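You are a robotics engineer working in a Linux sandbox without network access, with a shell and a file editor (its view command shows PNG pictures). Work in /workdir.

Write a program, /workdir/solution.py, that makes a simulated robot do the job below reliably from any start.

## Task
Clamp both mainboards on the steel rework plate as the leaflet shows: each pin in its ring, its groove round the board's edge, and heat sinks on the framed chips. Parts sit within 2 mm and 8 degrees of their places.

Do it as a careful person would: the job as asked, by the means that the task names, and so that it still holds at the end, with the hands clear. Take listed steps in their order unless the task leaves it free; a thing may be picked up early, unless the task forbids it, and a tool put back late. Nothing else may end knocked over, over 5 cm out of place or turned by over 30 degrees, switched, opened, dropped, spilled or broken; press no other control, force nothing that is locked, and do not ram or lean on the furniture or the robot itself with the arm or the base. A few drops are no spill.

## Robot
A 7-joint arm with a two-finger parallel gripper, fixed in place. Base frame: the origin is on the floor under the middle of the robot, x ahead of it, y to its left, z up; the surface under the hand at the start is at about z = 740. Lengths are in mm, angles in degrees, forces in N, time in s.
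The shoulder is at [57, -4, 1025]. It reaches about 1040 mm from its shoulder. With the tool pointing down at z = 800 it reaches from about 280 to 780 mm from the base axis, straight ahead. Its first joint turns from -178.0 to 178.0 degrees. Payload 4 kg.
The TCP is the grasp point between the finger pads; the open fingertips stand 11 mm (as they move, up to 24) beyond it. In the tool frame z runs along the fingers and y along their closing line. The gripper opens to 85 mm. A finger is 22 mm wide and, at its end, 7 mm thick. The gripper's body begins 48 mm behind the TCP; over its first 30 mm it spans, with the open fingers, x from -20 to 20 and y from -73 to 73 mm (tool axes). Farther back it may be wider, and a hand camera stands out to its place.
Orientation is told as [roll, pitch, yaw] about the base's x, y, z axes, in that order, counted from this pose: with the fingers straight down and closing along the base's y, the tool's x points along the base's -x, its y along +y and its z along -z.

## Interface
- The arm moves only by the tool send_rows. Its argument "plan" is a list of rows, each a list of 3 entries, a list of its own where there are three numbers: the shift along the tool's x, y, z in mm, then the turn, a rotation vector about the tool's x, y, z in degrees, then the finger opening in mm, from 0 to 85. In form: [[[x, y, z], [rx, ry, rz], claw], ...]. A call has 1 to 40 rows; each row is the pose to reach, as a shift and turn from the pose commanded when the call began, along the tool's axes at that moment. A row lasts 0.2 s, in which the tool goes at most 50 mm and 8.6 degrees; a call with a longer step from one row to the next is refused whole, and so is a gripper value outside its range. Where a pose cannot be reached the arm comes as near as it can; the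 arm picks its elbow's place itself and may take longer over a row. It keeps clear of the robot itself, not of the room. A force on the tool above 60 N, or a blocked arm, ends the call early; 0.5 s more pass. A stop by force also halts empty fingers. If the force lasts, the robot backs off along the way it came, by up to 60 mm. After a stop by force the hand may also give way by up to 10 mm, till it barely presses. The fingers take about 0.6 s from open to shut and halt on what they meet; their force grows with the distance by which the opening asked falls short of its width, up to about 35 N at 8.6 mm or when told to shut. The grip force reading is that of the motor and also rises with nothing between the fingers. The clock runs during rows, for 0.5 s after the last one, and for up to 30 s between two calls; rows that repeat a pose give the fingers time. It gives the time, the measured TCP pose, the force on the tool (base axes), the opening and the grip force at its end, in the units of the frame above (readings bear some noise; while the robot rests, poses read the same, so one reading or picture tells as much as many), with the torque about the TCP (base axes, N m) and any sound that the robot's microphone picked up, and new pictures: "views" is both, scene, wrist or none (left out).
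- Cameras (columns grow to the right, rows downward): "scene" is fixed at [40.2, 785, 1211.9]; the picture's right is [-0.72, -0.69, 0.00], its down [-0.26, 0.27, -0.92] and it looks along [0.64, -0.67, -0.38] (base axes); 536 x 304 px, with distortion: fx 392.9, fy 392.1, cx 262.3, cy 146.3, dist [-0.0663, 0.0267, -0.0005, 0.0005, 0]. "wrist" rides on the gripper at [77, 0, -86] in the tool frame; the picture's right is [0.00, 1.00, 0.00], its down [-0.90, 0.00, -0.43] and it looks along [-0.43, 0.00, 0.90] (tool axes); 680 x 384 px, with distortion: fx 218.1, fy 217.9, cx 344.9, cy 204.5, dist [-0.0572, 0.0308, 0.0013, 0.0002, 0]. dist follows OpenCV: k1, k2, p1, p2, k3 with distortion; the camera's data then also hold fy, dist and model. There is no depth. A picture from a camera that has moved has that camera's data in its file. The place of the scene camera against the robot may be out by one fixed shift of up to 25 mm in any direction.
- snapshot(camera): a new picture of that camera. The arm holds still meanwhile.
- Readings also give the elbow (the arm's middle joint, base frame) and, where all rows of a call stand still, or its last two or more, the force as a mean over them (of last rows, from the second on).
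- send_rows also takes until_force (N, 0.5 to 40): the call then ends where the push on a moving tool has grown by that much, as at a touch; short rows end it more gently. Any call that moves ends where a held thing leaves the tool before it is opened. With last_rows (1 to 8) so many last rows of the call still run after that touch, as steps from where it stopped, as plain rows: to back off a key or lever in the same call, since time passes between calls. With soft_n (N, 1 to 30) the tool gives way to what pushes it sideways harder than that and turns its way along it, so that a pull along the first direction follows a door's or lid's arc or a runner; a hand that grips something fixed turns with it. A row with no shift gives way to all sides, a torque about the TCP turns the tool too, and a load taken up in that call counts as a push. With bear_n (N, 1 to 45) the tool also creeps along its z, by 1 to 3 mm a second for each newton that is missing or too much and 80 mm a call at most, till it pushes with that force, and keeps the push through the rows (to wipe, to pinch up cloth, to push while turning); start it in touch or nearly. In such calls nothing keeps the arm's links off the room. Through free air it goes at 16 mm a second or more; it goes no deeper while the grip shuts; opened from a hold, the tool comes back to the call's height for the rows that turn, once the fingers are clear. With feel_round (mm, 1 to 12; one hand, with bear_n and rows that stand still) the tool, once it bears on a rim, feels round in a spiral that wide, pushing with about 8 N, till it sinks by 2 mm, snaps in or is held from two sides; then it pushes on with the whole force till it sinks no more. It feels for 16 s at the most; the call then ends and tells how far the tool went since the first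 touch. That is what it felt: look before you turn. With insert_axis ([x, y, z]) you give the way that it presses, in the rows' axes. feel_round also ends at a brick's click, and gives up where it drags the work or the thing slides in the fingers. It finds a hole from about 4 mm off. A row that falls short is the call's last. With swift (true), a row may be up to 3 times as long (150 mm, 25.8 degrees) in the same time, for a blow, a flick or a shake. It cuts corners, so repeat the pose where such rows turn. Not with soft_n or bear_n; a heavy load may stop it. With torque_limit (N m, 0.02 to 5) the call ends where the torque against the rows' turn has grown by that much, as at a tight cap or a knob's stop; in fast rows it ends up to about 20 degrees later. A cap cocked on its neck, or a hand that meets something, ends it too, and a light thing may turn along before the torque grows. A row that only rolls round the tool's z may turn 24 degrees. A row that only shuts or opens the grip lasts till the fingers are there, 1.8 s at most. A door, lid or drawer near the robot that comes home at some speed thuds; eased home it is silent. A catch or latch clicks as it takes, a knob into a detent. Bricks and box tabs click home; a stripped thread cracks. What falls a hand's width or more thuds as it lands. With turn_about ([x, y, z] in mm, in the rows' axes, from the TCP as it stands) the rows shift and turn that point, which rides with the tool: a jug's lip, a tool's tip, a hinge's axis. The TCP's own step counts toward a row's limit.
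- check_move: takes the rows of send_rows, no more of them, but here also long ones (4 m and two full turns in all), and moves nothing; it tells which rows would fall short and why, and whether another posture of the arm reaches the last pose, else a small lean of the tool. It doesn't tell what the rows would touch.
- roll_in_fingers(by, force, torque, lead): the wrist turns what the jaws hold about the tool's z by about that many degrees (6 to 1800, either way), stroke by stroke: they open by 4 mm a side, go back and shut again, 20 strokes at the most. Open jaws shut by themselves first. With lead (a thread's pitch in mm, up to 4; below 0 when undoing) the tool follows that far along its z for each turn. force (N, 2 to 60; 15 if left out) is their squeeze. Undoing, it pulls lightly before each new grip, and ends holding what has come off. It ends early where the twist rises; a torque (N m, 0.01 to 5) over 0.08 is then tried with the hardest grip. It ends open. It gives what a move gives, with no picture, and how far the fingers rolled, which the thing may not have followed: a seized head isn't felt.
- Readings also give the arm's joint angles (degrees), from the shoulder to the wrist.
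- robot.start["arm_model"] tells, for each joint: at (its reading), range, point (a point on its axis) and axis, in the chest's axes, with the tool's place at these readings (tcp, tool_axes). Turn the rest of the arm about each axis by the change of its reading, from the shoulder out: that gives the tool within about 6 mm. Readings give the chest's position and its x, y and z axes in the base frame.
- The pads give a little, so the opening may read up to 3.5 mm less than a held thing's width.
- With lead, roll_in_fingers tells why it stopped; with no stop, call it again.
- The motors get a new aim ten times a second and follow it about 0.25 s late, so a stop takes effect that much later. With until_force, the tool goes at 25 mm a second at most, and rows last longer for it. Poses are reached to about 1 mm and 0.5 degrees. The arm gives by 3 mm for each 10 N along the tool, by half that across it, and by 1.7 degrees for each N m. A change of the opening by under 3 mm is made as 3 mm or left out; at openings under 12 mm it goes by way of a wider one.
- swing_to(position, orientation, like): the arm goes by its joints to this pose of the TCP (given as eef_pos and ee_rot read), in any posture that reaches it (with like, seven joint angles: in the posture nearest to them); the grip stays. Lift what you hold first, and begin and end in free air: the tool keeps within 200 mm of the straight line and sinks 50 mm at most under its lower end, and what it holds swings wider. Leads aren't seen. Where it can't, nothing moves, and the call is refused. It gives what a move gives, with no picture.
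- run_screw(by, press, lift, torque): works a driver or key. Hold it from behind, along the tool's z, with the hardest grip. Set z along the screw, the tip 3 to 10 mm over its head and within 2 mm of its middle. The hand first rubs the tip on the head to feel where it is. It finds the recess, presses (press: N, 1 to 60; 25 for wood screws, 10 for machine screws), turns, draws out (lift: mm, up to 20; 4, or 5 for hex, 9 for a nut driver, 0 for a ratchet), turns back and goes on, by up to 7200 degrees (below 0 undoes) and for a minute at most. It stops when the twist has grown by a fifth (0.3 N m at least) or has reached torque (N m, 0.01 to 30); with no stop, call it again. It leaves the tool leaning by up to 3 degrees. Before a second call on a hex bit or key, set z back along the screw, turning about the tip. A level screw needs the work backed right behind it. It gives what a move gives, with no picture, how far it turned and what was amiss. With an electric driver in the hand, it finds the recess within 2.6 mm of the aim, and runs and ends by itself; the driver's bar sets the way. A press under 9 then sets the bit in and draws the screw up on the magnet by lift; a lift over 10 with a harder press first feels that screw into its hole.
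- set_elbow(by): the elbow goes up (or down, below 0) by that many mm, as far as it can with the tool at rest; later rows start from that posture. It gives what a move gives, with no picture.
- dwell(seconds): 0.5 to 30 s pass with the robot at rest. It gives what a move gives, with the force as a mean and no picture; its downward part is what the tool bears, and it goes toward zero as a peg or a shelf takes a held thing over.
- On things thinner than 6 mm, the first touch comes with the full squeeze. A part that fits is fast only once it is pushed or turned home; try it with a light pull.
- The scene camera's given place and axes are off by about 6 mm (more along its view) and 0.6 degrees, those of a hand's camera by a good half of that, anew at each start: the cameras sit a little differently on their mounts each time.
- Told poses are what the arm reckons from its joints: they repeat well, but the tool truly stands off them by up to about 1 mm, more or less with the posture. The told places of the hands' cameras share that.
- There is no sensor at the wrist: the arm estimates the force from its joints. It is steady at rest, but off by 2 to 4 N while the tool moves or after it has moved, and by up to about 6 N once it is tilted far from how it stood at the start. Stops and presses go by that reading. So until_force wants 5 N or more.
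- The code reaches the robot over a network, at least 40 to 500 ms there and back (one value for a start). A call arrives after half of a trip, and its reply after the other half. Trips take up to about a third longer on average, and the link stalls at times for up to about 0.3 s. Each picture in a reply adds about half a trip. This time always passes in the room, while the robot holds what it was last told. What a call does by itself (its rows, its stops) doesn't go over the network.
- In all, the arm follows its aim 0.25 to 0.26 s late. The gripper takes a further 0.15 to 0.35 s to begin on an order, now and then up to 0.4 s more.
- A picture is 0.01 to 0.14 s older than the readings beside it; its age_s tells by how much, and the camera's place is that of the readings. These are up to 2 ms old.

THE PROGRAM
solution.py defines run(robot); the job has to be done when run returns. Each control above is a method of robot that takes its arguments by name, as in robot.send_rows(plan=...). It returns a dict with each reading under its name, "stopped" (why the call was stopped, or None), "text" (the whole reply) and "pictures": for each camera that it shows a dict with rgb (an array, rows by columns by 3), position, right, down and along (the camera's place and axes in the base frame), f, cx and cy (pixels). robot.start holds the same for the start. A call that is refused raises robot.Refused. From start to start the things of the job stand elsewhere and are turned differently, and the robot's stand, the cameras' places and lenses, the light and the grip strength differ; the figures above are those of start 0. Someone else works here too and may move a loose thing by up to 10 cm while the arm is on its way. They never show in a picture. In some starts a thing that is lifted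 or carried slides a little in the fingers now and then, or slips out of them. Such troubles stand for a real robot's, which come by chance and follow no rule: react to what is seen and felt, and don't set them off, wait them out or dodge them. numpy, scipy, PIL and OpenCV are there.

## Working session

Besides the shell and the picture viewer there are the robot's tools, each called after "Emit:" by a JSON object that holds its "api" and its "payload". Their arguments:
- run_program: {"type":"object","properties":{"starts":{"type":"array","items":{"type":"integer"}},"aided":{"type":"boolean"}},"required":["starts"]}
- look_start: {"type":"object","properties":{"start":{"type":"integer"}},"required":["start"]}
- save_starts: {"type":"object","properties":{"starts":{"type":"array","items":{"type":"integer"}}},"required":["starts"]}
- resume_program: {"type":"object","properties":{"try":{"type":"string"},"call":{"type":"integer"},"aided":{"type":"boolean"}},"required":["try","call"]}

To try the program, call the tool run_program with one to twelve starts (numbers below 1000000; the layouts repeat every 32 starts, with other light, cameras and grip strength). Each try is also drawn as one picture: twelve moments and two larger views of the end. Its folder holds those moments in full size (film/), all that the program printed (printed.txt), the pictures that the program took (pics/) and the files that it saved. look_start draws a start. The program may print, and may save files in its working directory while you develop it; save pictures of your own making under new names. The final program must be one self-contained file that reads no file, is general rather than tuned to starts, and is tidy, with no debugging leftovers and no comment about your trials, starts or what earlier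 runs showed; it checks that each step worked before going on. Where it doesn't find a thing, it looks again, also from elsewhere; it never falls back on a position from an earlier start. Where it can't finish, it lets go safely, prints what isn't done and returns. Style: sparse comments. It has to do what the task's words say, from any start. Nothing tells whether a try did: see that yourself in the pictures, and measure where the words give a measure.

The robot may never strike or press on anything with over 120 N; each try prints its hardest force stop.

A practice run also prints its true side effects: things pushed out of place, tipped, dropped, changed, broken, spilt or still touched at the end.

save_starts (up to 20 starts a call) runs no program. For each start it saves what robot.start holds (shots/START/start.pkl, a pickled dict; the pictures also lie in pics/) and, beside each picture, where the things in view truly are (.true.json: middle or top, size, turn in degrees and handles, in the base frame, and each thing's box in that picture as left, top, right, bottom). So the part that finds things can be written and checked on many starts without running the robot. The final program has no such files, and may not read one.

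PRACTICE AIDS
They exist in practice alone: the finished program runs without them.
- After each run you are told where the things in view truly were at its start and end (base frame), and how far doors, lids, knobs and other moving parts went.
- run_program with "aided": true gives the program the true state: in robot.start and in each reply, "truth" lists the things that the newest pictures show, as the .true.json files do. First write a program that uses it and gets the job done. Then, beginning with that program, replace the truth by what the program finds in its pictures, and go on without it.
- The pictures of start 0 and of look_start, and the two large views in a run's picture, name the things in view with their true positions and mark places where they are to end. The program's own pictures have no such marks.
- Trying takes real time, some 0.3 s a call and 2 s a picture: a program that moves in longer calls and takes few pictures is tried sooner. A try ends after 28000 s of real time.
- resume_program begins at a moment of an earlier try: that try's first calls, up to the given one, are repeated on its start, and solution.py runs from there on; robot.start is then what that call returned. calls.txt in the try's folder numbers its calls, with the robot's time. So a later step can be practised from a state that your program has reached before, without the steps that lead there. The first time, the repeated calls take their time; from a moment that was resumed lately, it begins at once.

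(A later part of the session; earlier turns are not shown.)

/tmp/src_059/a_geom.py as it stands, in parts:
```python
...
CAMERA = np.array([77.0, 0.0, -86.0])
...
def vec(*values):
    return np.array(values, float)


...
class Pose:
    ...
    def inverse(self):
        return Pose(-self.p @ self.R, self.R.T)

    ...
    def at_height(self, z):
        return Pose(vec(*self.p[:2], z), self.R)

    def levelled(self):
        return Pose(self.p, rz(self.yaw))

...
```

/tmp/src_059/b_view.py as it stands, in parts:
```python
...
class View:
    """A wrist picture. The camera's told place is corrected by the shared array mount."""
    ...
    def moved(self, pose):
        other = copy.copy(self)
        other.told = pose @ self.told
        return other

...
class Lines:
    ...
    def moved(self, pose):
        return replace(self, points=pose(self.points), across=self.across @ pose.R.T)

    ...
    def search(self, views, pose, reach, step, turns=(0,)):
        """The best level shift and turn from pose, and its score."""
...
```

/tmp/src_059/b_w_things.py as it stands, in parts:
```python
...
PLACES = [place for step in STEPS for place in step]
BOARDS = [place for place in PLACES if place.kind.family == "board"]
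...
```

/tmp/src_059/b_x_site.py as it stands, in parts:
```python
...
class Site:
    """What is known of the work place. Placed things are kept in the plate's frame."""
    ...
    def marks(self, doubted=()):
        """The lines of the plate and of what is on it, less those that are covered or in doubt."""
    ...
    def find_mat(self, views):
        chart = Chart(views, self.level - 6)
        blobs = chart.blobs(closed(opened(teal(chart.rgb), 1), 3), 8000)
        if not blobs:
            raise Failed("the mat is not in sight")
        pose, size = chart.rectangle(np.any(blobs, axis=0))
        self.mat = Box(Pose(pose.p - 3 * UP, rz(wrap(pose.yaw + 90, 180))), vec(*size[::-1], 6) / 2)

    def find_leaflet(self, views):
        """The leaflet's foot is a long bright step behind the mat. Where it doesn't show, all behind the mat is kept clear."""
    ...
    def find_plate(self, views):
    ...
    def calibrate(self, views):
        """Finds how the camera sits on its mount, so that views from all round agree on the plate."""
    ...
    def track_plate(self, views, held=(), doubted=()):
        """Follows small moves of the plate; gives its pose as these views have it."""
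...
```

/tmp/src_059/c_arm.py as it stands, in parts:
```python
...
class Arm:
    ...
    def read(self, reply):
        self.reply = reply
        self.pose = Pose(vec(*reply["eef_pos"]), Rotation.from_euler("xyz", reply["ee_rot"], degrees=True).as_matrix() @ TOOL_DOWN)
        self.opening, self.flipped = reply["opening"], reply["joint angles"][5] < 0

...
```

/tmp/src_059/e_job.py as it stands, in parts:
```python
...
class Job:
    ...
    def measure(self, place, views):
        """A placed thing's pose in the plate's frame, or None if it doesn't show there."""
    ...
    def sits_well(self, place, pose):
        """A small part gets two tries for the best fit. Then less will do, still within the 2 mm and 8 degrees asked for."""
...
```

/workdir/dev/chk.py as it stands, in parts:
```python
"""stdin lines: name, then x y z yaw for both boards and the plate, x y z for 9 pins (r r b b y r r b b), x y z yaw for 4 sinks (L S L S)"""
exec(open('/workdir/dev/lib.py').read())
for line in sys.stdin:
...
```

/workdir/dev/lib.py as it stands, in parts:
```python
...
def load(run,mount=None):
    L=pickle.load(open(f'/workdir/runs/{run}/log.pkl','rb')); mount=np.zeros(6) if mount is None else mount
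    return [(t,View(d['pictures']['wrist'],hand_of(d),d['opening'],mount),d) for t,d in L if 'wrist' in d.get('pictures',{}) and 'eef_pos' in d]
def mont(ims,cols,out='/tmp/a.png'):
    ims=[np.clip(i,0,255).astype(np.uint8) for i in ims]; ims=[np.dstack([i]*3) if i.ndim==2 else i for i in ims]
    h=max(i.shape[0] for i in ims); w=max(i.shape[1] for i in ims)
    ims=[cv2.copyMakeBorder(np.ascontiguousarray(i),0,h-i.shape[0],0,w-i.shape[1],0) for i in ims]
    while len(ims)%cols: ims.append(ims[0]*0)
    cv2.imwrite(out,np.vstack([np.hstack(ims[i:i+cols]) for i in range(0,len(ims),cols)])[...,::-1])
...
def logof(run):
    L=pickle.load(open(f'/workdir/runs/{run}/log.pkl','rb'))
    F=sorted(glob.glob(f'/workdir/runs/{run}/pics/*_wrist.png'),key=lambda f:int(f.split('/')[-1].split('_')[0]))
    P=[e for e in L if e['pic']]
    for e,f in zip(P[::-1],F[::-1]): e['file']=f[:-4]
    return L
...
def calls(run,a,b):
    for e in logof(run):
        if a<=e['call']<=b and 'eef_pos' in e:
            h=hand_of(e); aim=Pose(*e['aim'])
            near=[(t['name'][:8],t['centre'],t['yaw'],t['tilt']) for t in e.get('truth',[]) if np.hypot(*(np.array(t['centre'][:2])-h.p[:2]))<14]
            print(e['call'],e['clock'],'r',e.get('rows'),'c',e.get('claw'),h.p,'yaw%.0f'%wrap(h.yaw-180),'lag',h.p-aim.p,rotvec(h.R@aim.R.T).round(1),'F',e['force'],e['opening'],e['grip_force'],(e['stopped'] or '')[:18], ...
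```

```bash
cd /workdir; cat src/b_x_site.py src/c_arm.py src/d_plan.py
```

```text
class Chart:
    """The table top at height z as seen from above, blended from the steepest sights that have at least that slant."""
    CELL = 1.5

    def __init__(self, views, z, slant=0):
        xs, ys = np.arange(215, 960, self.CELL), np.arange(-750, 750, self.CELL)
        self.points = lattice(xs, ys, [z]).reshape(len(xs), len(ys), 3)
        total, weights = 0, 1e-12
        for view in views:
            rgb, seen = view.colours(self.points)
            sight = view.camera.p - self.points
            steep = sight[..., 2] / np.linalg.norm(sight, axis=2)
            weight = (seen * np.where(steep > np.cos(np.radians(slant)), 1e-5, steep ** 12))[..., None]
            total, weights = total + rgb * weight, weights + weight
        self.rgb = (total / weights).astype(np.float32)

    def blobs(self, mask, least, most=np.inf):
        """Masks of the patches with an area in that range, the largest first."""
        _, labels, stats, _ = cv2.connectedComponentsWithStats(mask)
        areas = stats[1:, cv2.CC_STAT_AREA] * self.CELL ** 2
        return [labels == i + 1 for i in np.argsort(-areas) if least < areas[i] < most]

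    def rectangle(self, blob):
        """Pose and size of the rectangle round a patch, with its x along the longer side."""
        middle, size, angle = cv2.minAreaRect(self.points[blob][:, :2].astype(np.float32))
        return Pose(vec(*middle, self.points[0, 0, 2]), rz(angle + 90 * (size[0] < size[1]))), vec(max(size), min(size))


@dataclass
class Box:
    pose: Pose
    half: np.ndarray
    round: bool = False
    bevel: float = 0.0

    def gap(self, points):
        q = abs(self.pose.local(points))
        if self.round:
            q[..., 0], q[..., 1] = np.hypot(q[..., 0], q[..., 1]), 0
        q -= self.half - self.bevel
        return np.linalg.norm(np.maximum(q, 0), axis=-1) + np.minimum(q.max(-1), 0) - self.bevel

    def inside(self, points):
        """How far the points lie inside the outline, seen from above."""
        return (self.half - abs(self.pose.local(points)))[..., :2].min(-1)

    def covers(self, points, grown=0.0):
        return self.inside(points) > -grown


class Site:
    """What is known of the work place. Placed things are kept in the plate's frame."""

    def __init__(self):
        self.level = 752.0  # top of the plate, until it is felt
        self.mat = self.leaflet = self.plate = None
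        self.loose, self.placed, self.stands, self.setbacks = [], {}, [], []

    @property
    def table(self):
        return self.level - 12

    @property
    def travel_level(self):
        return self.level + 26

    def things(self):
        return self.loose + [Thing(place.kind, self.plate @ pose, True) for place, pose in self.placed.items()]

    def target(self, place):
        """Where a thing is to go, in the plate's frame. A heat sink goes by its board."""
        if place.kind.family == "sink":
            return self.placed[place.board] @ place.board.pose.inverse() @ place.pose
        return place.pose

    def nearly_placed(self, thing):
        return thing.sure and any(place.kind is thing.kind and np.linalg.norm(self.plate(place.pose.p) - thing.pose.p) < 6 for place in PLACES)

    def failures(self, thing):
        return sum(np.linalg.norm(point - thing.pose.p) < 12 for point in self.setbacks)

    def tops(self):
        """The mat, the plate with its pads and bare pegs, and the boards' stands."""
        tops = [self.mat, Box(self.plate.shifted(-3 * UP), PLATE_SIZE / 2), *self.stands]
        for board, pegs in PEGS.items():
            pad = self.plate @ board.pose.at_height(0)
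            tops.append(Box(pad, vec(14, 24, 4)))
            tops += [Box(pad.nudged([*peg, 0, 0, 0, 0]), vec(3, 3, 7), True) for peg in pegs if board not in self.placed]
        return tops

    def board_heights(self, point):
        """Where a level board's middle may be: on the plate or a pad, or else on a stand, the mat or the table."""
        return self.level + 1.7 + (vec(0, 4) if self.tops()[1].covers(point) else vec(2, -6, -12))

    def floors(self, point):
        """The heights on which a thing near that point may rest."""
        boards = [Box(t.pose.shifted(-UP), t.kind.size / 2) for t in self.things() if t.kind.family == "board"]
        near = vec(*point[:2], self.level) + lattice([-3, 3], [-3, 3], [0])
        heights = [np.where(box.covers(near), box.pose.p[2] + box.half[2], self.table) for box in self.tops() + boards]
        return set(np.max(heights, axis=0))

    def obstacles(self, but=None):
        def bounds(thing):
            if thing.sure:
                return Box(thing.pose, thing.kind.size / 2, thing.kind.round, 3 * thing.kind.round)
            return Box(thing.pose, vec(42, 42, 6) if thing.kind.family == "board" else vec(12, 12, 9), True)

        return [self.leaflet] + [bounds(x) for x in self.things() if x is not but and (x.sure or self.failures(x) < 3)]

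    def marks(self, doubted=()):
        """The lines of the plate and of what is on it, less those that are covered or in doubt."""
        lines = PLATE
        for place in filter(self.placed.get, PLACES):
            pose, kind = self.placed[place], place.kind
            covered = Box(pose, kind.size / 2 + [0, 0, 50], kind.round).gap(lines.points) < (2 if kind.family == "sink" else 3.5)
            lines = Lines.join([lines.only(~covered)] + [kind.top.moved(pose)] * (place not in doubted))
        return lines

    def small_things(self, but=None):
        return [thing for thing in self.things() if thing.sure and thing.kind.family != "board" and thing is not but]

    def find_mat(self, views):
        chart = Chart(views, self.level - 6)
        blobs = chart.blobs(closed(opened(teal(chart.rgb), 1), 3), 8000)
        if not blobs:
            raise Failed("the mat is not in sight")
        pose, size = chart.rectangle(np.any(blobs, axis=0))
        self.mat = Box(Pose(pose.p - 3 * UP, rz(wrap(pose.yaw + 90, 180))), vec(*size[::-1], 6) / 2)

    def find_leaflet(self, views):
        """The leaflet's foot is a long bright step behind the mat. Where it doesn't show, all behind the mat is kept clear."""
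        depth, along = self.mat.half[0] + np.arange(8, 80), np.arange(-450, 450, 3.0)
        best, foot, half = 0, self.mat.pose.nudged([depth[0], 0, -3, 0, 0, 0]), 450
        for angle in np.arange(-4, 4.1, 0.25) if views else ():
            frame = self.mat.pose.turned(rz(angle)).at_height(self.table)
            shots = [view.colours(frame(lattice(depth, along, [0])).reshape(len(depth), -1, 3)) for view in views]
            grey = sum(rgb.min(-1) * seen for rgb, seen in shots) / (sum(seen for _, seen in shots) + 1e-6) + 10
            step = np.log(grey[4:] / grey[:-4])
            totals = np.clip(step, -0.1, 0.25).sum(1)
            bright = np.flatnonzero(median_filter(step[totals.argmax()], 7) > 0.08)
            span = along[max(np.split(bright, np.flatnonzero(np.diff(bright) > 10) + 1), key=len)]
            if totals.max() > best and len(span) > 110:
                best, half = totals.max(), max(np.ptp(span) / 2, 212) + 5
                foot = frame.nudged([depth[totals.argmax() + 2], (span[0] + span[-1]) / 2, 0, 0, 0, 0])
        self.leaflet = Box(foot.turned(spin([0, 30, 0])).nudged([150, 0, 100, 0, 0, 0]), vec(150, half, 215))
        note("leaflet", self.mat.pose.local(foot.p), foot.yaw, half, "mat", self.mat.pose.p, self.mat.pose.yaw, self.mat.half)  # dev

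    def work_area(self, chart):
        return self.mat.covers(chart.points, 220) & (self.leaflet.gap(chart.points * [1, 1, 0] + self.table * UP) > 1)

    def find_plate(self, views):
        chart = Chart(views, self.level)
        rgb = cv2.blur(chart.rgb, (3, 3))
        plain = abs(rgb[..., 0] - rgb[..., 1]) < 0.25 * rgb[..., 1]
        steel = plain & self.mat.covers(chart.points, 60) & self.work_area(chart) & (rgb.max(-1) < 85)
        steel |= ~teal(rgb) & self.mat.covers(chart.points, -8)
        found = []
        for blob in chart.blobs(opened(closed(steel, 2), 30), 18000, 40000):
            pose = chart.rectangle(blob)[0]
            view = max(views, key=lambda v: v.sees(v.project(pose(PLATE.points))).mean() / np.linalg.norm(v.camera.p - pose.p))
            found += [self.marks().search([x], pose.turned(rz(flip)), 14, 1, np.arange(-4, 4.1)) for flip in (0, 180) for x in view.depths()]
        note("plate", np.array([s for x, s in found]))  # dev
        pose, score = max(found, key=lambda x: x[1], default=(None, 0))
        if score < 0.12:
            raise Failed("the plate is not in sight")
        self.plate = pose

    def sight_plate(self, view):
        """The plate's pose as this view alone has it, before the camera is calibrated; None if too few rings show."""
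        def rings_in(view):
            found = [(ring.points.mean(0), *ring.search([view], self.plate, 16, 0.8)) for ring in RINGS]
            return [(point, view.project(pose(point)), score) for point, pose, score in found if score > 0.45]

        found = max(map(rings_in, view.depths()), key=lambda rings: sum(score for _, _, score in rings))
        if len(found) < 5:
            return None
        points, pixels, _ = map(np.array, zip(*found))
        x = least_squares(lambda x: np.r_[np.ravel(view.project(self.plate.nudged(x)(points)) - pixels), 0.1 * x[:3], x[3:]], np.zeros(6), loss="soft_l1").x
        pose, share = Lines.join(RINGS).fit([view], self.plate.nudged(x), [2, 2, 2, 1, 1, 1])
        return pose if share > 0.6 else None

    def calibrate(self, views):
        """Finds how the camera sits on its mount, so that views from all round agree on the plate."""
        mount, plate = views[0].mount, self.plate.at_height(self.level)
        sights = [(view, pose.inverse() @ view.camera) for view in views if (pose := self.sight_plate(view))]
        if len(sights) < 4:
            raise Failed("too few of the plate's rings are in sight")

        def misses(x):
            poses = [plate.nudged(x[:6] * [1, 1, 0, 1, 1, 1]).inverse() @ view.told.nudged(x[6:]) @ camera.inverse() for view, camera in sights]
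            return np.r_[np.ravel([np.r_[pose.p / 0.2, rotvec(pose.R) / 0.06] for pose in poses]), x[2:5] / 0.15, x[6:9] / 5, x[9:] / 0.5]

        x = least_squares(misses, np.r_[np.zeros(6), mount]).x
        mount[:], self.plate = x[6:], plate.nudged(x[:6]).levelled()
        note("calibrate", len(sights), mount, self.plate.p, self.plate.yaw, x[3:5], "rms", np.sqrt((misses(x)[:-9].reshape(-1, 6) ** 2).mean(0)) * np.repeat([0.2, 0.06], 3))  # dev

    def track_plate(self, views, held=(), doubted=()):
        """Follows small moves of the plate; gives its pose as these views have it."""
        views, marks = [view.without(held) for view in views], self.marks(doubted)
        fits = []
        for reach, step, turns in ((4.2, 0.6, (-1, 0, 1)), (16, 0.8, np.arange(-7, 7.1))):
            fits.append(marks.fit(views, marks.search(views, self.plate, reach, step, turns)[0], [2, 2, 0.7, 0.12, 0.12, 1]))
            if fits[0][1] > 0.5:
                break
        pose, share = fits[-1] if fits[-1][1] > fits[0][1] + 0.15 else fits[0]
        note("   plate moved", self.plate.local(pose.p), rotvec(self.plate.R.T @ pose.R), "share", np.array([x[1] for x in fits]))  # dev
        if share < 0.3:
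            raise Failed("the plate is not where it was")
        self.plate = pose.levelled().at_height(self.level)
        return pose

    def find_loose(self, views):
        """Glare whitens what stands straight under the camera, so parts are sought once more in slanting sights."""
        chart = Chart(views, self.level + 3)
        area = self.work_area(chart)
        self.loose = self.find_boards(chart, area)
        self.loose += self.find_parts(chart, area, 14)
        self.loose += self.find_parts(Chart(views, self.level + 3, 22), area, 29)

    def find_boards(self, chart, area):
        """Boards are broad patches of fine grain."""
        green = chart.rgb[..., 1]
        grain = cv2.blur(abs(cv2.GaussianBlur(green, (0, 0), 0.6) - cv2.GaussianBlur(green, (0, 0), 1.5)), (3, 3))
        grain = np.where(area & ~teal(chart.rgb), np.minimum(grain - np.median(grain[teal(chart.rgb)]), 2.5), -1)
        for board in self.placed.keys() & BOARDS:
            grain[Box(self.plate @ board.pose, board.kind.size / 2).covers(chart.points, 4)] = -1
        grain = cv2.filter2D(grain, -1, disc(14) / disc(14).sum())
        _, g, b = np.moveaxis(cv2.blur(chart.rgb, (21, 21)), -1, 0)
        found = []
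        for kind in (board.kind for board in BOARDS if board not in self.placed):
            score = grain * ((g > 1.13 * b) == (kind.colour == "green"))
            blobs = chart.blobs((score > max(0.88 * score.max(), 1)).astype(np.uint8), 0)
            found += [Thing(kind, Pose(chart.points[blob].mean(0), np.eye(3))) for blob in blobs[:2]]
            note("   boards", kind.colour, [(chart.points[x].mean(0), score[x].max().round(2)) for x in chart.blobs((score > 1).astype(np.uint8), 0)])  # dev
        return found

    def find_parts(self, chart, area, apart):
        """Pins and heat sinks are small patches of strong colour, that far apart from the known ones."""
        rgb = cv2.blur(chart.rgb, (3, 3))
        hue, saturation, value = np.moveaxis(cv2.cvtColor(rgb, cv2.COLOR_RGB2HSV), -1, 0)
        pink = (abs(wrap(hue + 8)) < 18) & (saturation < 0.29)
        gaudy = area & (saturation > 0.22) & (saturation * value > 36) & ((hue < 70) | (hue > 207)) & ~pink
        for thing in self.things():
            if thing.kind.family != "board":
                gaudy &= np.linalg.norm((chart.points - thing.pose.p)[..., :2], axis=-1) > apart
        found = []
        for blob in chart.blobs(opened(gaudy, 2), 50, 900):
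            tint, point = np.median(wrap(hue[blob])), chart.points[blob].mean(0)
            if tint < 11:
                kind = PINS["blue" if tint < -80 else "red"]
            elif tint > 39 and np.median(saturation[blob]) > 0.42:
                kind = PINS["yellow"]
            else:
                kind = LARGE if blob.sum() * chart.CELL ** 2 > 215 else SMALL
            found.append(Thing(kind, Pose(vec(*point[:2], max(self.floors(point)) + 8), np.eye(3))))
            note("   blob", kind.colour, kind.size[0], point[:2].round(), round(tint), blob.sum() * 2.25, "%.2f" % np.median(saturation[blob]))  # dev
        return found


@cache
def hand_points(opening):
    """Points on the outside of the hand, in the tool frame."""
    tip, half = tip_length(opening), opening / 2
    finger = np.vstack([
        lattice(np.linspace(-9, 9, 5), [half, half + 3.5, half + 7], [tip]),
        lattice([-11, 11], [half, half + 7], tip - vec(2, 8, 14, 20, 28, 37)),
        lattice([-7, 0, 7], [half + 12], tip - vec(5, 10, 20, 30)),
        lattice([-14, 0, 14], [half + 8, half + 24], [tip - 38]),
        lattice([-20, 0, 20], [10, 30, 50 + half / 2], [-35, -48, -78])])
    round_ = np.radians(np.arange(0, 360, 30))
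    wrist = np.vstack([np.c_[46 * np.cos(round_), 46 * np.sin(round_), np.full(12, z)] for z in (-80, -130, -200, -310)])
< truncated lines 274-375 >
...self.pose



@dataclass(eq=False)
class Grip:
    """The tool's pose in a thing's frame, and the width between the pads."""
    tool: Pose
    width: int

    @staticmethod
    def of(kind, R, reach, shift, spare=0):
        """The grip whose fingertips pass by reach the point that lies shift from the thing's middle."""
        width = round(np.ptp(kind.hull() @ R[:, 1])) + spare
        return Grip(Pose(shift + (reach - tip_length(width)) * R[:, 2], R), width)


@dataclass
class Plan:
    """From one pose of a thing to another, with the fingers' spare width at both."""
    grip: Grip
    start: Pose
    start_spare: int
    end: Pose
    end_spare: int


# By family: the sides to grip from with their costs, the tool's leans, the fingertips' reaches, and their shifts.
GRIPS = {"board": ({90: 0, 270: 0, 0: 5, 180: 5}, range(-24, 25, 4), (4.6, 3.7), (0, -13, 13, -26, 26)),
         "pin": ({0: 0, 180: 0, 90: 8, 270: 8}, range(-20, 21, 5), (-0.5, -2, -3.5), (0,)),
         "sink": ({0: 0, 180: 0, 90: 25, 270: 25}, (0,), (-0.5, -1.5, -2.3), (0, -3, 3))}
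WANTED_GAP = {"board": 0.8, "pin": 0.8, "sink": 1.5}
SYMMETRY = {"board": 360, "pin": 15, "sink": 180}


class Planner:
    """Chooses grips and viewpoints that the arm can reach without touching anything."""

    def __init__(self, arm, site):
        self.arm, self.site, self.random = arm, site, np.random.default_rng(0)

    def ranked(self, ways, thing):
        """By cost, which comes first in each. After failures with the thing the order is shaken, to try other ways."""
        doubt = 8 * max(self.site.failures(thing) - 1, 0)
        return sorted(ways, key=lambda way: way[0] + doubt * self.random.random())

    def bearing(self, point):
        return heading(point - self.arm.shoulder)

    def hover(self, hand, solid):
        """The hand drawn up between its fingers until the solid (in the tool frame) is at travel level."""
        out = unit(UP - hand.R[2, 1] * hand.R[:, 1])
        return hand.shifted(out * max(self.site.travel_level + 2 - hand(solid)[:, 2].min(), 0) / out[2])

    def free(self, hand, solid):
        points = hand(solid)
        margin = np.clip(-0.08 * solid[:, 2], 0, None)
        return points[:, 2].min() > self.site.travel_level - 3 and (self.site.leaflet.gap(points) - margin).min() > 2

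    def reachable(self, hand):
        return all(self.arm.joints(hand.shifted(rise * UP)) is not None for rise in (0, 40))

    def effort(self, hand, before):
        """The wrist's turn from before to hand, and more where it ends near its stop."""
        a, b = (wrap(x.yaw - self.bearing(x.p)) for x in (hand, before))
        return abs(a - b) + 3 * max(abs(a) - 120, 0)

    def room(self, hand, width, boxes, spares):
        """The most spare width that the fingers may have, and their gaps to the boxes and to the floor."""
        def gap(opening, solids):
            local = hand_points(opening)
            points, margin = hand(local), np.clip(-0.08 * local[:, 2], 0, None)
            return min((x - margin).min() for x in [points[:, 2] - self.site.table] * (solids is tops) + [s.gap(points) for s in solids])

        tops = self.site.tops()
        boxes = [box for box in boxes if box is self.site.leaflet or box.gap(hand.p) < 170]
        shut, floor = gap(width, boxes), gap(width, tops)
        for spare in spares:
            wide, wide_floor = gap(width + spare, boxes), gap(width + spare, tops)
            if wide > min(shut - 0.1, 1.5) and wide_floor > min(floor - 0.1, 1.5):
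                break
        return spare, min(shut, wide), min(floor, wide_floor)

    def take(self, thing, pose, grip, boxes, margin):
        """The fingers' spare width for taking the thing with that grip, or None where it can't be done."""
        hand = pose @ grip.tool
        if not self.reachable(hand):
            return None
        spare, gap, floor = self.room(hand, grip.width, boxes, (12, 8, 5, 3))
        return spare if gap > margin and floor > 0.8 else None

    def direct(self, thing, place):
        """A plan that takes the thing straight to its place, or None."""
        kind, boxes, end = thing.kind, self.site.obstacles(thing), self.site.plate @ self.site.target(place)
        if kind.family == "sink":
            end = end @ place.entry()
        (sides, leans, reaches, shifts), options = GRIPS[kind.family], []
        for side, lean, reach, shift in itertools.product(sides, leans, reaches, shifts):
            corner = 9 * abs(np.tan(np.radians(lean))) * (kind.family == "board")  # a leaning fingertip's corner reaches deeper
            grip = Grip.of(kind, rz(side) @ spin([0, lean, 0]) @ TOOL_DOWN, reach - corner, shift * rz(side)[:, 0])
            hand = end @ grip.tool
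            if self.reachable(hand):
                spare, gap, floor = self.room(hand, grip.width, boxes, (8, 5, 3, 2))
                outside = np.linalg.norm((hand(CAMERA) - self.site.plate.p)[:2])
                cost = sides[side] + 0.6 * abs(lean) + 2 * (reaches[0] - reach) + 0.5 * abs(shift) + 0.05 * outside
                if floor > 1 and gap > -2:
                    options.append((cost + 15 * max(WANTED_GAP[kind.family] - gap, 0), gap, grip, spare))
        best_gap = max((x[1] for x in options), default=0)
        starts = [thing.pose.turned(rz(a)) for a in range(0, 360, SYMMETRY[kind.family])]
        ways = [(cost + 0.02 * (self.effort(start @ grip.tool, self.arm.aim) + self.effort(end @ grip.tool, start @ grip.tool)),
                 start, grip, spare) for cost, gap, grip, spare in options if gap > min(best_gap - 0.8, 0.3) for start in starts]
        ways = self.ranked(ways, thing)
        for margin in (1.5, 0.5, min(best_gap - 1, 0)) if self.site.nearly_placed(thing) else (1.5, 0.5):
            for _, start, grip, end_spare in ways:
                if spare := self.take(thing, start, grip, boxes, margin):
                    return Plan(grip, start, spare, end, end_spare)
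        return None

    def free_spots(self, thing):
        """Clear spots on the mat in easy reach, the nearest first."""
        site = self.site
        x, y = site.mat.half[:2] - 35
        spots = site.mat.pose(lattice(np.arange(-x, x, 15), np.arange(-y, y, 15), [3]))
        room = np.min([box.gap(spots) for box in site.obstacles(thing) + site.tops()[1:]], axis=0)
        out = np.linalg.norm((spots - self.arm.shoulder)[:, :2], axis=1)
        cost = 12 * np.maximum(60 - room, 0) + 3 * np.maximum(abs(out - 500) - 70, 0) + 0.3 * np.linalg.norm(spots - thing.pose.p, axis=1)
        return [spots[i] for i in np.argsort(cost)[:30:6] if room[i] > 22]

    def restage(self, thing):
        """A plan that sets a small part on a clear spot, turned as far toward upright as one move allows, or None."""
        kind, boxes, spots = thing.kind, self.site.obstacles(thing), self.free_spots(thing)
        on_end = kind.round and abs(thing.pose.R[2, 2]) > 0.7
        sides = [rz(a) for a in range(0, 360, 30 if on_end else 90)] + [spin([a, 0, 0]) for a in (90, -90)]
        ways = []
        for side, lean in itertools.product(sides, range(-180, 180, 5)):
            R = side @ spin([0, lean, 0]) @ TOOL_DOWN
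            slant = angle_between(thing.pose.R @ R[:, 2], -UP)
            if slant > 52:
                continue
            grips = [(3 * abs(shift) - 4 * reach, Grip.of(kind, R, reach, shift * R[:, 0])) for reach in (4, 2.5, 1, -0.5, -2) for shift in (0, -6, 6)]
            for tilt in range(-50, 51, 5):
                attitude = spin([0, tilt, 0]) @ TOOL_DOWN @ R.T
                rest = kind.at_rest(attitude)
                if (fall := turn_between(attitude, rest)) < 27:
                    cost = 2 * angle_between(rest[:, 2], UP) + 1.2 * fall + 0.25 * (slant + abs(tilt))
                    ways += [(cost + extra, grip, attitude) for extra, grip in grips]
        take = cache(lambda grip, margin: self.take(thing, thing.pose, grip, boxes, margin))
        for margin, (_, grip, attitude) in itertools.product((1.5, 0.2, -1), self.ranked(ways, thing)):
            if take(grip, margin) and (end := self.set_down(kind, grip, attitude, spots, boxes, thing.pose @ grip.tool)):
                return Plan(grip, thing.pose, take(grip, margin), end, 10)
        return None

    def can_right(self, kind, pose):
        """False if the thing would lie on its side with its top where the arm can't lean in from."""
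        top = kind.at_rest(pose.R)[:, 2]
        leans = [tool(heading(top) + flip, 45, heading(-top)) for flip in (0, 180)]
        return abs(top[2]) > 0.7 or any(self.reachable(Pose(pose.p - 22 * R[:, 2], R)) for R in leans)

    def set_down(self, kind, grip, attitude, spots, boxes, before):
        """A pose of that attitude on one of the spots in which the hand can let go of the thing, or None."""
        for spot in spots:
            ends = [Pose(spot + kind.depth(attitude) * UP, rz(yaw) @ attitude) for yaw in range(0, 360, 20)]
            ends = [end for end in ends if self.reachable(end @ grip.tool) and self.can_right(kind, end)]
            for end in sorted(ends, key=lambda x: self.effort(x @ grip.tool, before) + abs(self.arm.joints(x @ grip.tool)[4]))[:5]:
                _, gap, floor = self.room(end @ grip.tool, grip.width, boxes, (10,))
                if floor < 1.2:
                    break
                if gap > 6:
                    return end
        return None

    @staticmethod
    def pushes(start, base):
        """The side pushed toward and a board's path: straight on for a bit or to the base's edge, or in a curve."""
        skew = np.clip(wrap(base.pose.yaw - start.yaw, 90), -35, 35)
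        for side in range(0, 360, 90):
            ahead = rz(side)[:, 0]
            way = start.R @ ahead @ base.pose.R
            brink = min(((base.half - 8 - np.sign(way) * base.pose.local(start.p)) / (abs(way) + 1e-6))[:2])
            curves = [(brink, 0)] if side % 180 else [(max(1.6 * abs(turn), 15), turn) for turn in (skew, -35, 35)]
            for run, turn in curves + [(22, 0), (50, 0)]:
                if 2 < run <= brink:
                    yield side, [start.shifted(-3 * start.R @ ahead)] + curve(start, run * ahead, turn)

    def pusher(self, kind, side, path, base, fixed, boxes):
        """The fingers' place on the base behind a board, for pushing it along the path toward that side, or None."""
        deep, wide, _ = abs(kind.size @ rz(side)).round()
        for opening, flip in itertools.product((int(wide - 16), int(wide - 30)), (0, 180)):
            place = Pose((tip_length(opening) - 1.7) * UP - (deep / 2 + 10) * rz(side)[:, 0], rz(side + flip) @ TOOL_DOWN)
            hands = [pose @ place for pose in path[::3] + path[-1:]]
            tips = np.array([hand(lattice([-11, 0, 11], vec(-1, 1) * (opening / 2 + 7), [tip_length(opening) - 2])) for hand in hands])
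            if base.covers(tips[0]).sum() > 2 and min(box.gap(x).min() for x, group in ((tips, fixed), (tips[0], boxes)) for box in group) > 1:
                joints = [self.arm.joints(hand) for hand in hands]
                if (all(q is not None for q in joints) and abs(np.diff(joints, axis=0)).max() < 40
                        and all(self.room(hand, opening, [self.site.leaflet], (0,))[1] > 1 for hand in (hands[0], hands[-1]))):
                    return Grip(place, opening)
        return None

    def slide(self, board):
        """A board on a bare top is too thin to pinch, so it is pushed till one end stands out over an edge of the mat or the plate.
        Searches the cheapest such series of pushes; gives the fingers' place and the board's path for the first one, or None."""
        site, kind = self.site, board.kind
        tops, boxes = site.tops(), site.obstacles(board)
        base = tops[int(tops[1].covers(board.pose.p))]
        height = base.pose.p[2] + base.half[2]
        if abs(board.pose.p[2] - kind.depth(board.pose.R) - height) > 1.8:
            return None
        fixed = [site.leaflet] + [box for box in tops if box.pose.p[2] + box.half[2] > height]
        outline = kind.top.points[kind.top.layer == TAN][::2]
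        grips = [Grip.of(kind, rz(side) @ TOOL_DOWN, 4.6, vec(0, end, 0)) for side in (90, 270) for end in (-26, 26)]
        ways, seen = [(0, None, [board.pose.levelled().at_height(height + 1.7)], None)], set()
        while ways and len(seen) < 250:
            (cost, side, path, first), *ways = self.ranked(ways, board)
            pose = path[-1]
            cell = (*pose.p[:2] // 12, wrap(pose.yaw, 180) // 10)
            if cell in seen:
                continue
            if side is not None:
                if not (pusher := self.pusher(kind, side, path, base, fixed, boxes)):
                    continue
                first = first or (pusher, path)
                if not base.covers(pose.p, -15) and any(self.take(board, pose, grip, boxes, 3) for grip in grips):
                    return first
            seen.add(cell)
            for side, path in self.pushes(pose, base):
                swept = np.array([x(outline) for x in path[1::2] + path[-1:]])
                gaps = np.min([box.gap(swept).min(1) for box in fixed], axis=0)
                if gaps.min() > min(gaps[0] - 1, 1):
                    brushes = np.maximum(4 - gaps, 0).sum() + sum(np.maximum(4 - box.gap(swept).min(1), 0).sum() for box in boxes)
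                    nearer = base.inside(pose.p) - base.inside(path[-1].p)
                    ways.append((cost + 5 + 0.05 * len(path) + 0.5 * brushes - 0.06 * nearer, side, path, first))
        return None

    def viewpoints(self, point, slant, earlier, solid):
        """Poses from which the camera sees the point closely, at about that slant and unlike the earlier views, the best first."""
        bearing, found = self.bearing(point), []
        seen = [unit(point - view.camera.p) for view in earlier]
        angles = [(8, 0), (38, 0)] + [(ahead, side) for ahead in (2, 18) for side in (-46, -33, 33, 46)]
        yaws = [self.arm.aim.yaw - 180] + [bearing + a for a in range(45, 316, 30)]
        for yaw, tilt in itertools.product(yaws, (0, 10, 20, 30)):
            R = tool(yaw, tilt, bearing)
            height = self.site.travel_level + 2 - ((solid - CAMERA) @ R[2]).min() - point[2]
            for ahead, side in angles:
                sight = unit(R @ [-np.tan(np.radians(ahead)), np.tan(np.radians(side)), 1])
                if sight[2] < -0.5:
                    hand = Pose(point + sight * height / sight[2] - R @ CAMERA, R)
                    novelty = min([angle_between(sight, x) for x in seen] + [62])
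                    travel = 0.08 * self.effort(hand, self.arm.aim) + 0.02 * np.linalg.norm(hand.p - self.arm.aim.p)
                    found.append((travel + 0.4 * tilt + 0.1 * ahead + 1.2 * abs(angle_between(sight, -UP) - slant) - novelty, hand))
        return [hand for _, hand in sorted(found, key=lambda x: x[0])]
```

```bash
cd /workdir; cat > dev/strip.py <<'E'
"""usage: strip.py RUN FROM TO [cols] [scale] -> /tmp/a.png montage of the wrist pictures"""
exec(open('/workdir/dev/lib.py').read())
run,a,b=sys.argv[1],int(sys.argv[2]),int(sys.argv[3]); cols=int(sys.argv[4]) if len(sys.argv)>4 else 5; sc=float(sys.argv[5]) if len(sys.argv)>5 else 0.7
T={int(l.split()[0]):l.split()[1] for l in open(f'/workdir/runs/{run}/calls.txt')}
ims=[]
for f in sorted(glob.glob(f'/workdir/runs/{run}/pics/*_wrist.png')):
    n=int(f.split('/')[-1].split('_')[0])
    if a<=n<=b:
        im=np.array(Image.open(f).convert('RGB'))[20:330,130:560]
        im=cv2.resize(im,None,fx=sc,fy=sc,interpolation=cv2.INTER_AREA)
        cv2.putText(im,f'{n} {T.get(n,"")}',(2,12),0,.45,(255,255,0),1,16); ims.append(im)
print(len(ims)); mont(ims,cols)
E
awk '$2>560 && $2<700' runs/059_start165/calls.txt | sed -n '1p;$p'; ls runs/059_start165/pics | grep wrist.png | tr '\n' ' ' | sed 's/_wrist.png//g' | cut -c1-1500
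```

```text
261 561.3 s send_rows
328 699.2 s send_rows
000 003 004 005 007 008 010 011 013 014 016 021 023 025 026 027 033 034 037 042 043 044 045 047 048 053 055 057 060 064 065 067 068 069 074 078 081 085 086 087 089 090 095 098 102 105 106 107 109 110 114 118 121 125 126 127 128 129 134 138 141 144 145 146 148 149 153 157 160 162 165 166 167 169 170 174 178 181 183 186 188 189 190 191 195 199 202 205 206 207 208 210 214 217 220 224 225 226 227 228 232 236 239 242 243 244 245 246 247 252 255 256 257 260 262 263 264 265 268 271 273 276 277 278 280 281 284 287 290 291 292 293 294 296 299 302 306 307 308 309 310 311 316 319 320 321 322 325 326 327 329 330 331 335 338 339 340 343 345 346 347 348 349 353 356 357 358 361 363 364 365 366 367 368 369 370 373 376 378 380 382 387 388 389 390 391 394 397 401 402 403 404 405 408 412 415 416 417 420 423 425 428 433 434 435 436 437 438 439 440 441 442 448 451 454 457 458 459 460 461 462 463 464 466 467 468 469 470 471 472 473 474 475 476 478 484 487 491 492 493 494 495 499 502 506 512 515 519 520 521 522 523 527 528 529 531 532 533 534 535 536 537 539 544 545 546 547 548 549 550 551 552 553 554 555 556 557 558 559 560 561 562 563 564 565 567 568 569 570 571 576 577 578 579 580 581 582 583 588 589 591 592 593 594 595 596 601 602 603 604 605 606 607 608 614 615 616 618 619 620 621 622 623 624 625 626 627 628 629 630 631 632 636 637 
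```

```bash
cd /workdir; cat runs/059_start165/pics/320_wrist.json | head -c 700; python3 dev/strip.py 059_start165 296 372 7 0.55
```

```text
{"position": [669.2, 7.1, 886.3], "right": [-0.9848, -0.0284, 0.1716], "down": [0.0179, 0.9647, 0.2626], "along": [-0.1729, 0.2617, -0.9496], "f": 218.1, "cx": 344.9, "cy": 204.5, "fy": 217.9, "dist": [-0.0572, 0.0308, 0.0013, 0.0002, 0], "model": "radial", "age_s": 0.024}43
```

View /tmp/a.png

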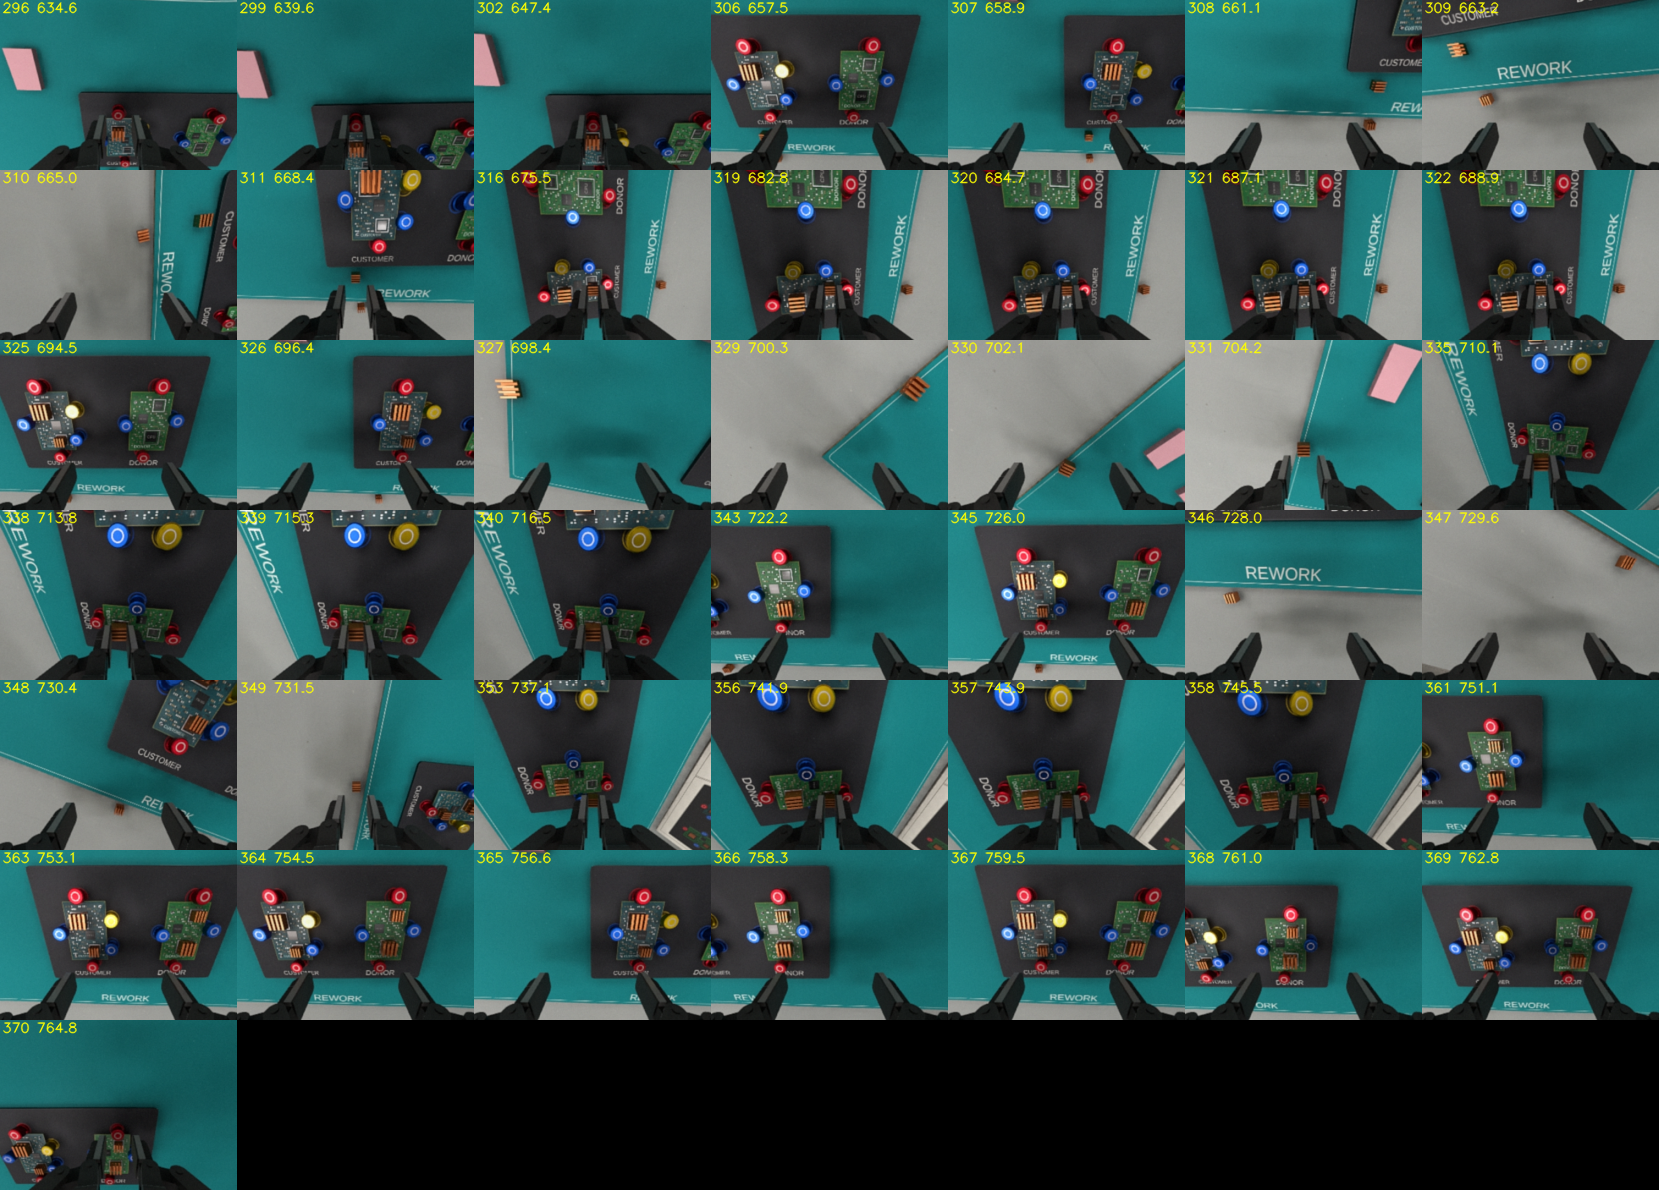

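```bash
cd /workdir; cat >> dev/lib.py <<'E'
CAMPOSE=Pose(CAMERA,Rotation.from_matrix(np.c_[[0,1,0],[-0.9,0,-0.43],[-0.43,0,0.9]]).as_matrix())
def picview(run,n,mount,opening=85):
    f=f'/workdir/runs/{run}/pics/{n:03d}_wrist'
    j=json.load(open(f+'.json')); j['rgb']=np.array(Image.open(f+'.png').convert('RGB'))
    told=Pose(vec(*j['position']),Rotation.from_matrix(np.c_[j['right'],j['down'],j['along']]).as_matrix())
    return View(j,told@CAMPOSE.inverse(),opening,mount)
E
cat > /tmp/r165.py <<'E'
exec(open('/workdir/dev/lib.py').read())
run='059_start165'; mount=np.zeros(6); V=lambda n:picview(run,n,mount)
s=Site(); ov=[V(n) for n in (3,4,5,7)]; s.find_mat(ov); s.find_leaflet(ov); s.find_plate(ov)
close=[V(n) for n in (8,10,11,13,14)]; s.calibrate(close); s.level=752.2; s.calibrate(close)
s.placed={p:p.pose for p in PLACES}
job=Job.__new__(Job); job.site=s; job.placings=Counter()
s.plate=s.marks().search([V(363)],s.plate,110,2,np.arange(-6,7,2))[0]; print(s.plate.p,s.plate.yaw)
for board,ns in ((1,(343,345)),(1,(361,363)),(0,(364,365)),(1,(366,367)),(1,(366,367,368,369))):
    group=[p for p in PLACES if BOARDS[board] in (p,p.board)]
    sights=[(V(n),s.track_plate([V(n)],doubted=group)) for n in ns]
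    views=[v.moved(s.plate@pl.inverse()) for v,pl in sights]
    print(ns); poses={p:job.measure(p,views) for p in group}
    for p,x in poses.items():
        if x and job.sits_well(p,x): s.placed[p]=x.levelled().at_height(p.pose.p[2])
E
python3 /tmp/r165.py
```

```text
leaflet [173.57 -15.74  -3.  ] 0.25 222.5 mat [690.5  15.  743. ] 0.0 [148.5 339.    3. ]
plate [0.09 0.1  0.11 0.13 0.12 0.15 0.13 0.13 0.14 0.09 0.16 0.2  0.27 0.37 0.47 0.3  0.23 0.16]
calibrate 5 [-0.54  0.23  3.25  0.13  0.06 -0.04] [674.71  14.6  752.  ] -89.93180109606824 [-0.06  0.06] rms [0.05 0.07 0.13 0.09 0.07 0.03]
calibrate 5 [-0.52  0.31  3.07  0.13  0.05 -0.04] [674.71  14.6  752.2 ] -89.93706531829952 [-0.05  0.06] rms [0.06 0.07 0.13 0.08 0.07 0.03]
[670.71  12.6  752.2 ] -87.93706531829952
   plate moved [ 2.93 -1.61  1.65] [ 0.17  0.29 -0.39] share [0.65]
   plate moved [-1.8   0.23  0.64] [0.18 0.48 0.35] share [0.58]
(343, 345)
   audit donor board [-1.44  1.31  0.6 ] [-0.27 -0.21  0.55] share 0.62
   audit blue pin of the donor board [-1.7   1.6   1.14] [-0.  0. -0.] share 0.58
   audit blue pin of the donor board [ 1.29 -1.4   0.65] [ 0. -0.  0.] share 0.90
   audit red pin of the donor board [1.36 1.27 1.01] [0. 0. 0.] share 0.75
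   audit red pin of the donor board [-0.55 -1.06  0.77] [-0. -0. -0.] share 0.81
   audit large heat sink of the donor board [-1.32  2.44  0.8 ] [-0.4  -0.69  0.24] share 0.88
   audit small heat sink of the donor board [-0.15 -0.98 -0.  ] [-0.55  0.11 -0.3 ] share 0.26
   plate moved [ 1.51 -0.15  1.1 ] [ 0.23  0.2  -0.12] share [0.6]
   plate moved [-1.75  0.59  0.54] [0.02 0.37 0.43] share [0.57]
(361, 363)
   audit donor board [-1.19  0.71  0.63] [0.18 0.21 0.23] share 0.57
   audit blue pin of the donor board [-1.39  1.64  0.93] [ 0.  0. -0.] share 0.56
   audit blue pin of the donor board [ 0.92 -1.35  0.83] [0. 0. 0.] share 0.65
   audit red pin of the donor board [1.26 0.75 1.11] [-0.  0. -0.] share 0.60
   audit red pin of the donor board [ 0.16 -0.98  0.71] [-0. -0.  0.] share 0.81
   audit large heat sink of the donor board [-1.24  0.52  0.77] [-0.52 -0.53 -0.07] share 0.88
   audit small heat sink of the donor board [-1.69  0.32  0.86] [ 0.15 -0.89 -0.56] share 0.79
   plate moved [-0.41 -0.13  0.3 ] [-0.04 -0.12  0.07] share [0.55]
   plate moved [-0.    0.61 -0.35] [-0.04 -0.13 -0.53] share [0.44 0.44]
(364, 365)
   audit customer board [-0.08 -0.79  0.07] [-0.55 -0.1   0.54] share 0.61
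   audit yellow pin of the customer board [ 1.66 -1.16 -0.61] [0. 0. 0.] share 0.50
   audit blue pin of the customer board [ 1.01 -1.05  0.15] [-0.  0. -0.] share 0.79
   audit blue pin of the customer board [-0.12  1.2   0.23] [ 0. -0.  0.] share 0.56
   audit red pin of the customer board [-0.36 -1.2  -0.33] [ 0. -0. -0.] share 0.60
   audit red pin of the customer board [0.94 0.95 0.32] [ 0. -0.  0.] share 0.67
   audit large heat sink of the customer board [ 0.21 -1.05 -0.12] [-0.45 -0.3   0.56] share 0.80
   audit small heat sink of the customer board [0.3  0.38 0.18] [-0.58  0.44 -0.23] share 0.80
   plate moved [ 0.58 -0.39  0.58] [-0.2  -0.12  0.52] share [0.71]
   plate moved [-0.66 -0.11  0.2 ] [-0.28 -0.09 -0.19] share [0.69]
(366, 367)
   audit donor board [-0.38 -0.19  0.1 ] [ 0.23 -0.02  0.28] share 0.64
   audit blue pin of the donor board [-0.06 -0.05  0.24] [-0.  0. -0.] share 0.79
   audit blue pin of the donor board [ 0.02 -0.04  0.12] [ 0.  0. -0.] share 0.98
   audit red pin of the donor board [ 0.06 -0.62  0.12] [ 0.  0. -0.] share 0.79
   audit red pin of the donor board [0.8  0.06 0.04] [0. 0. 0.] share 0.97
   audit large heat sink of the donor board [ 0.92 -0.67  0.07] [-0.22  0.12 -0.57] share 0.97
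   audit small heat sink of the donor board [ 0.87 -0.82 -0.08] [ 0.39 -0.9  -0.37] share 0.83
   plate moved [0.63 0.1  0.56] [-0.2  -0.13  0.2 ] share [0.7]
   plate moved [-0.63 -0.1   0.2 ] [-0.28 -0.09 -0.2 ] share [0.68]
   plate moved [-0.23 -0.06 -0.01] [-0.02  0.03 -0.07] share [0.7]
   plate moved [0.34 0.16 0.2 ] [-0.04 -0.1   0.08] share [0.7]
(366, 367, 368, 369)
   audit donor board [-0.22 -0.11 -0.13] [-0.13  0.12  0.21] share 0.65
   audit blue pin of the donor board [ 0.25  0.09 -0.21] [ 0.  0. -0.] share 0.75
   audit blue pin of the donor board [-0.04 -0.11 -0.1 ] [-0.  0. -0.] share 0.95
   audit red pin of the donor board [ 0.37 -0.72 -0.13] [ 0.  0. -0.] share 0.74
   audit red pin of the donor board [ 0.97  0.23 -0.17] [-0.  0.  0.] share 0.87
   audit large heat sink of the donor board [ 0.17  0.54 -0.  ] [-0.13  0.57 -0.54] share 0.78
   audit small heat sink of the donor board [ 0.21  0.11 -0.17] [-0.03 -1.35 -0.81] share 0.75
```

```bash
cd /workdir; python3 dev/strip.py 059_start165 369 462 7 0.55
```

```text
47
```

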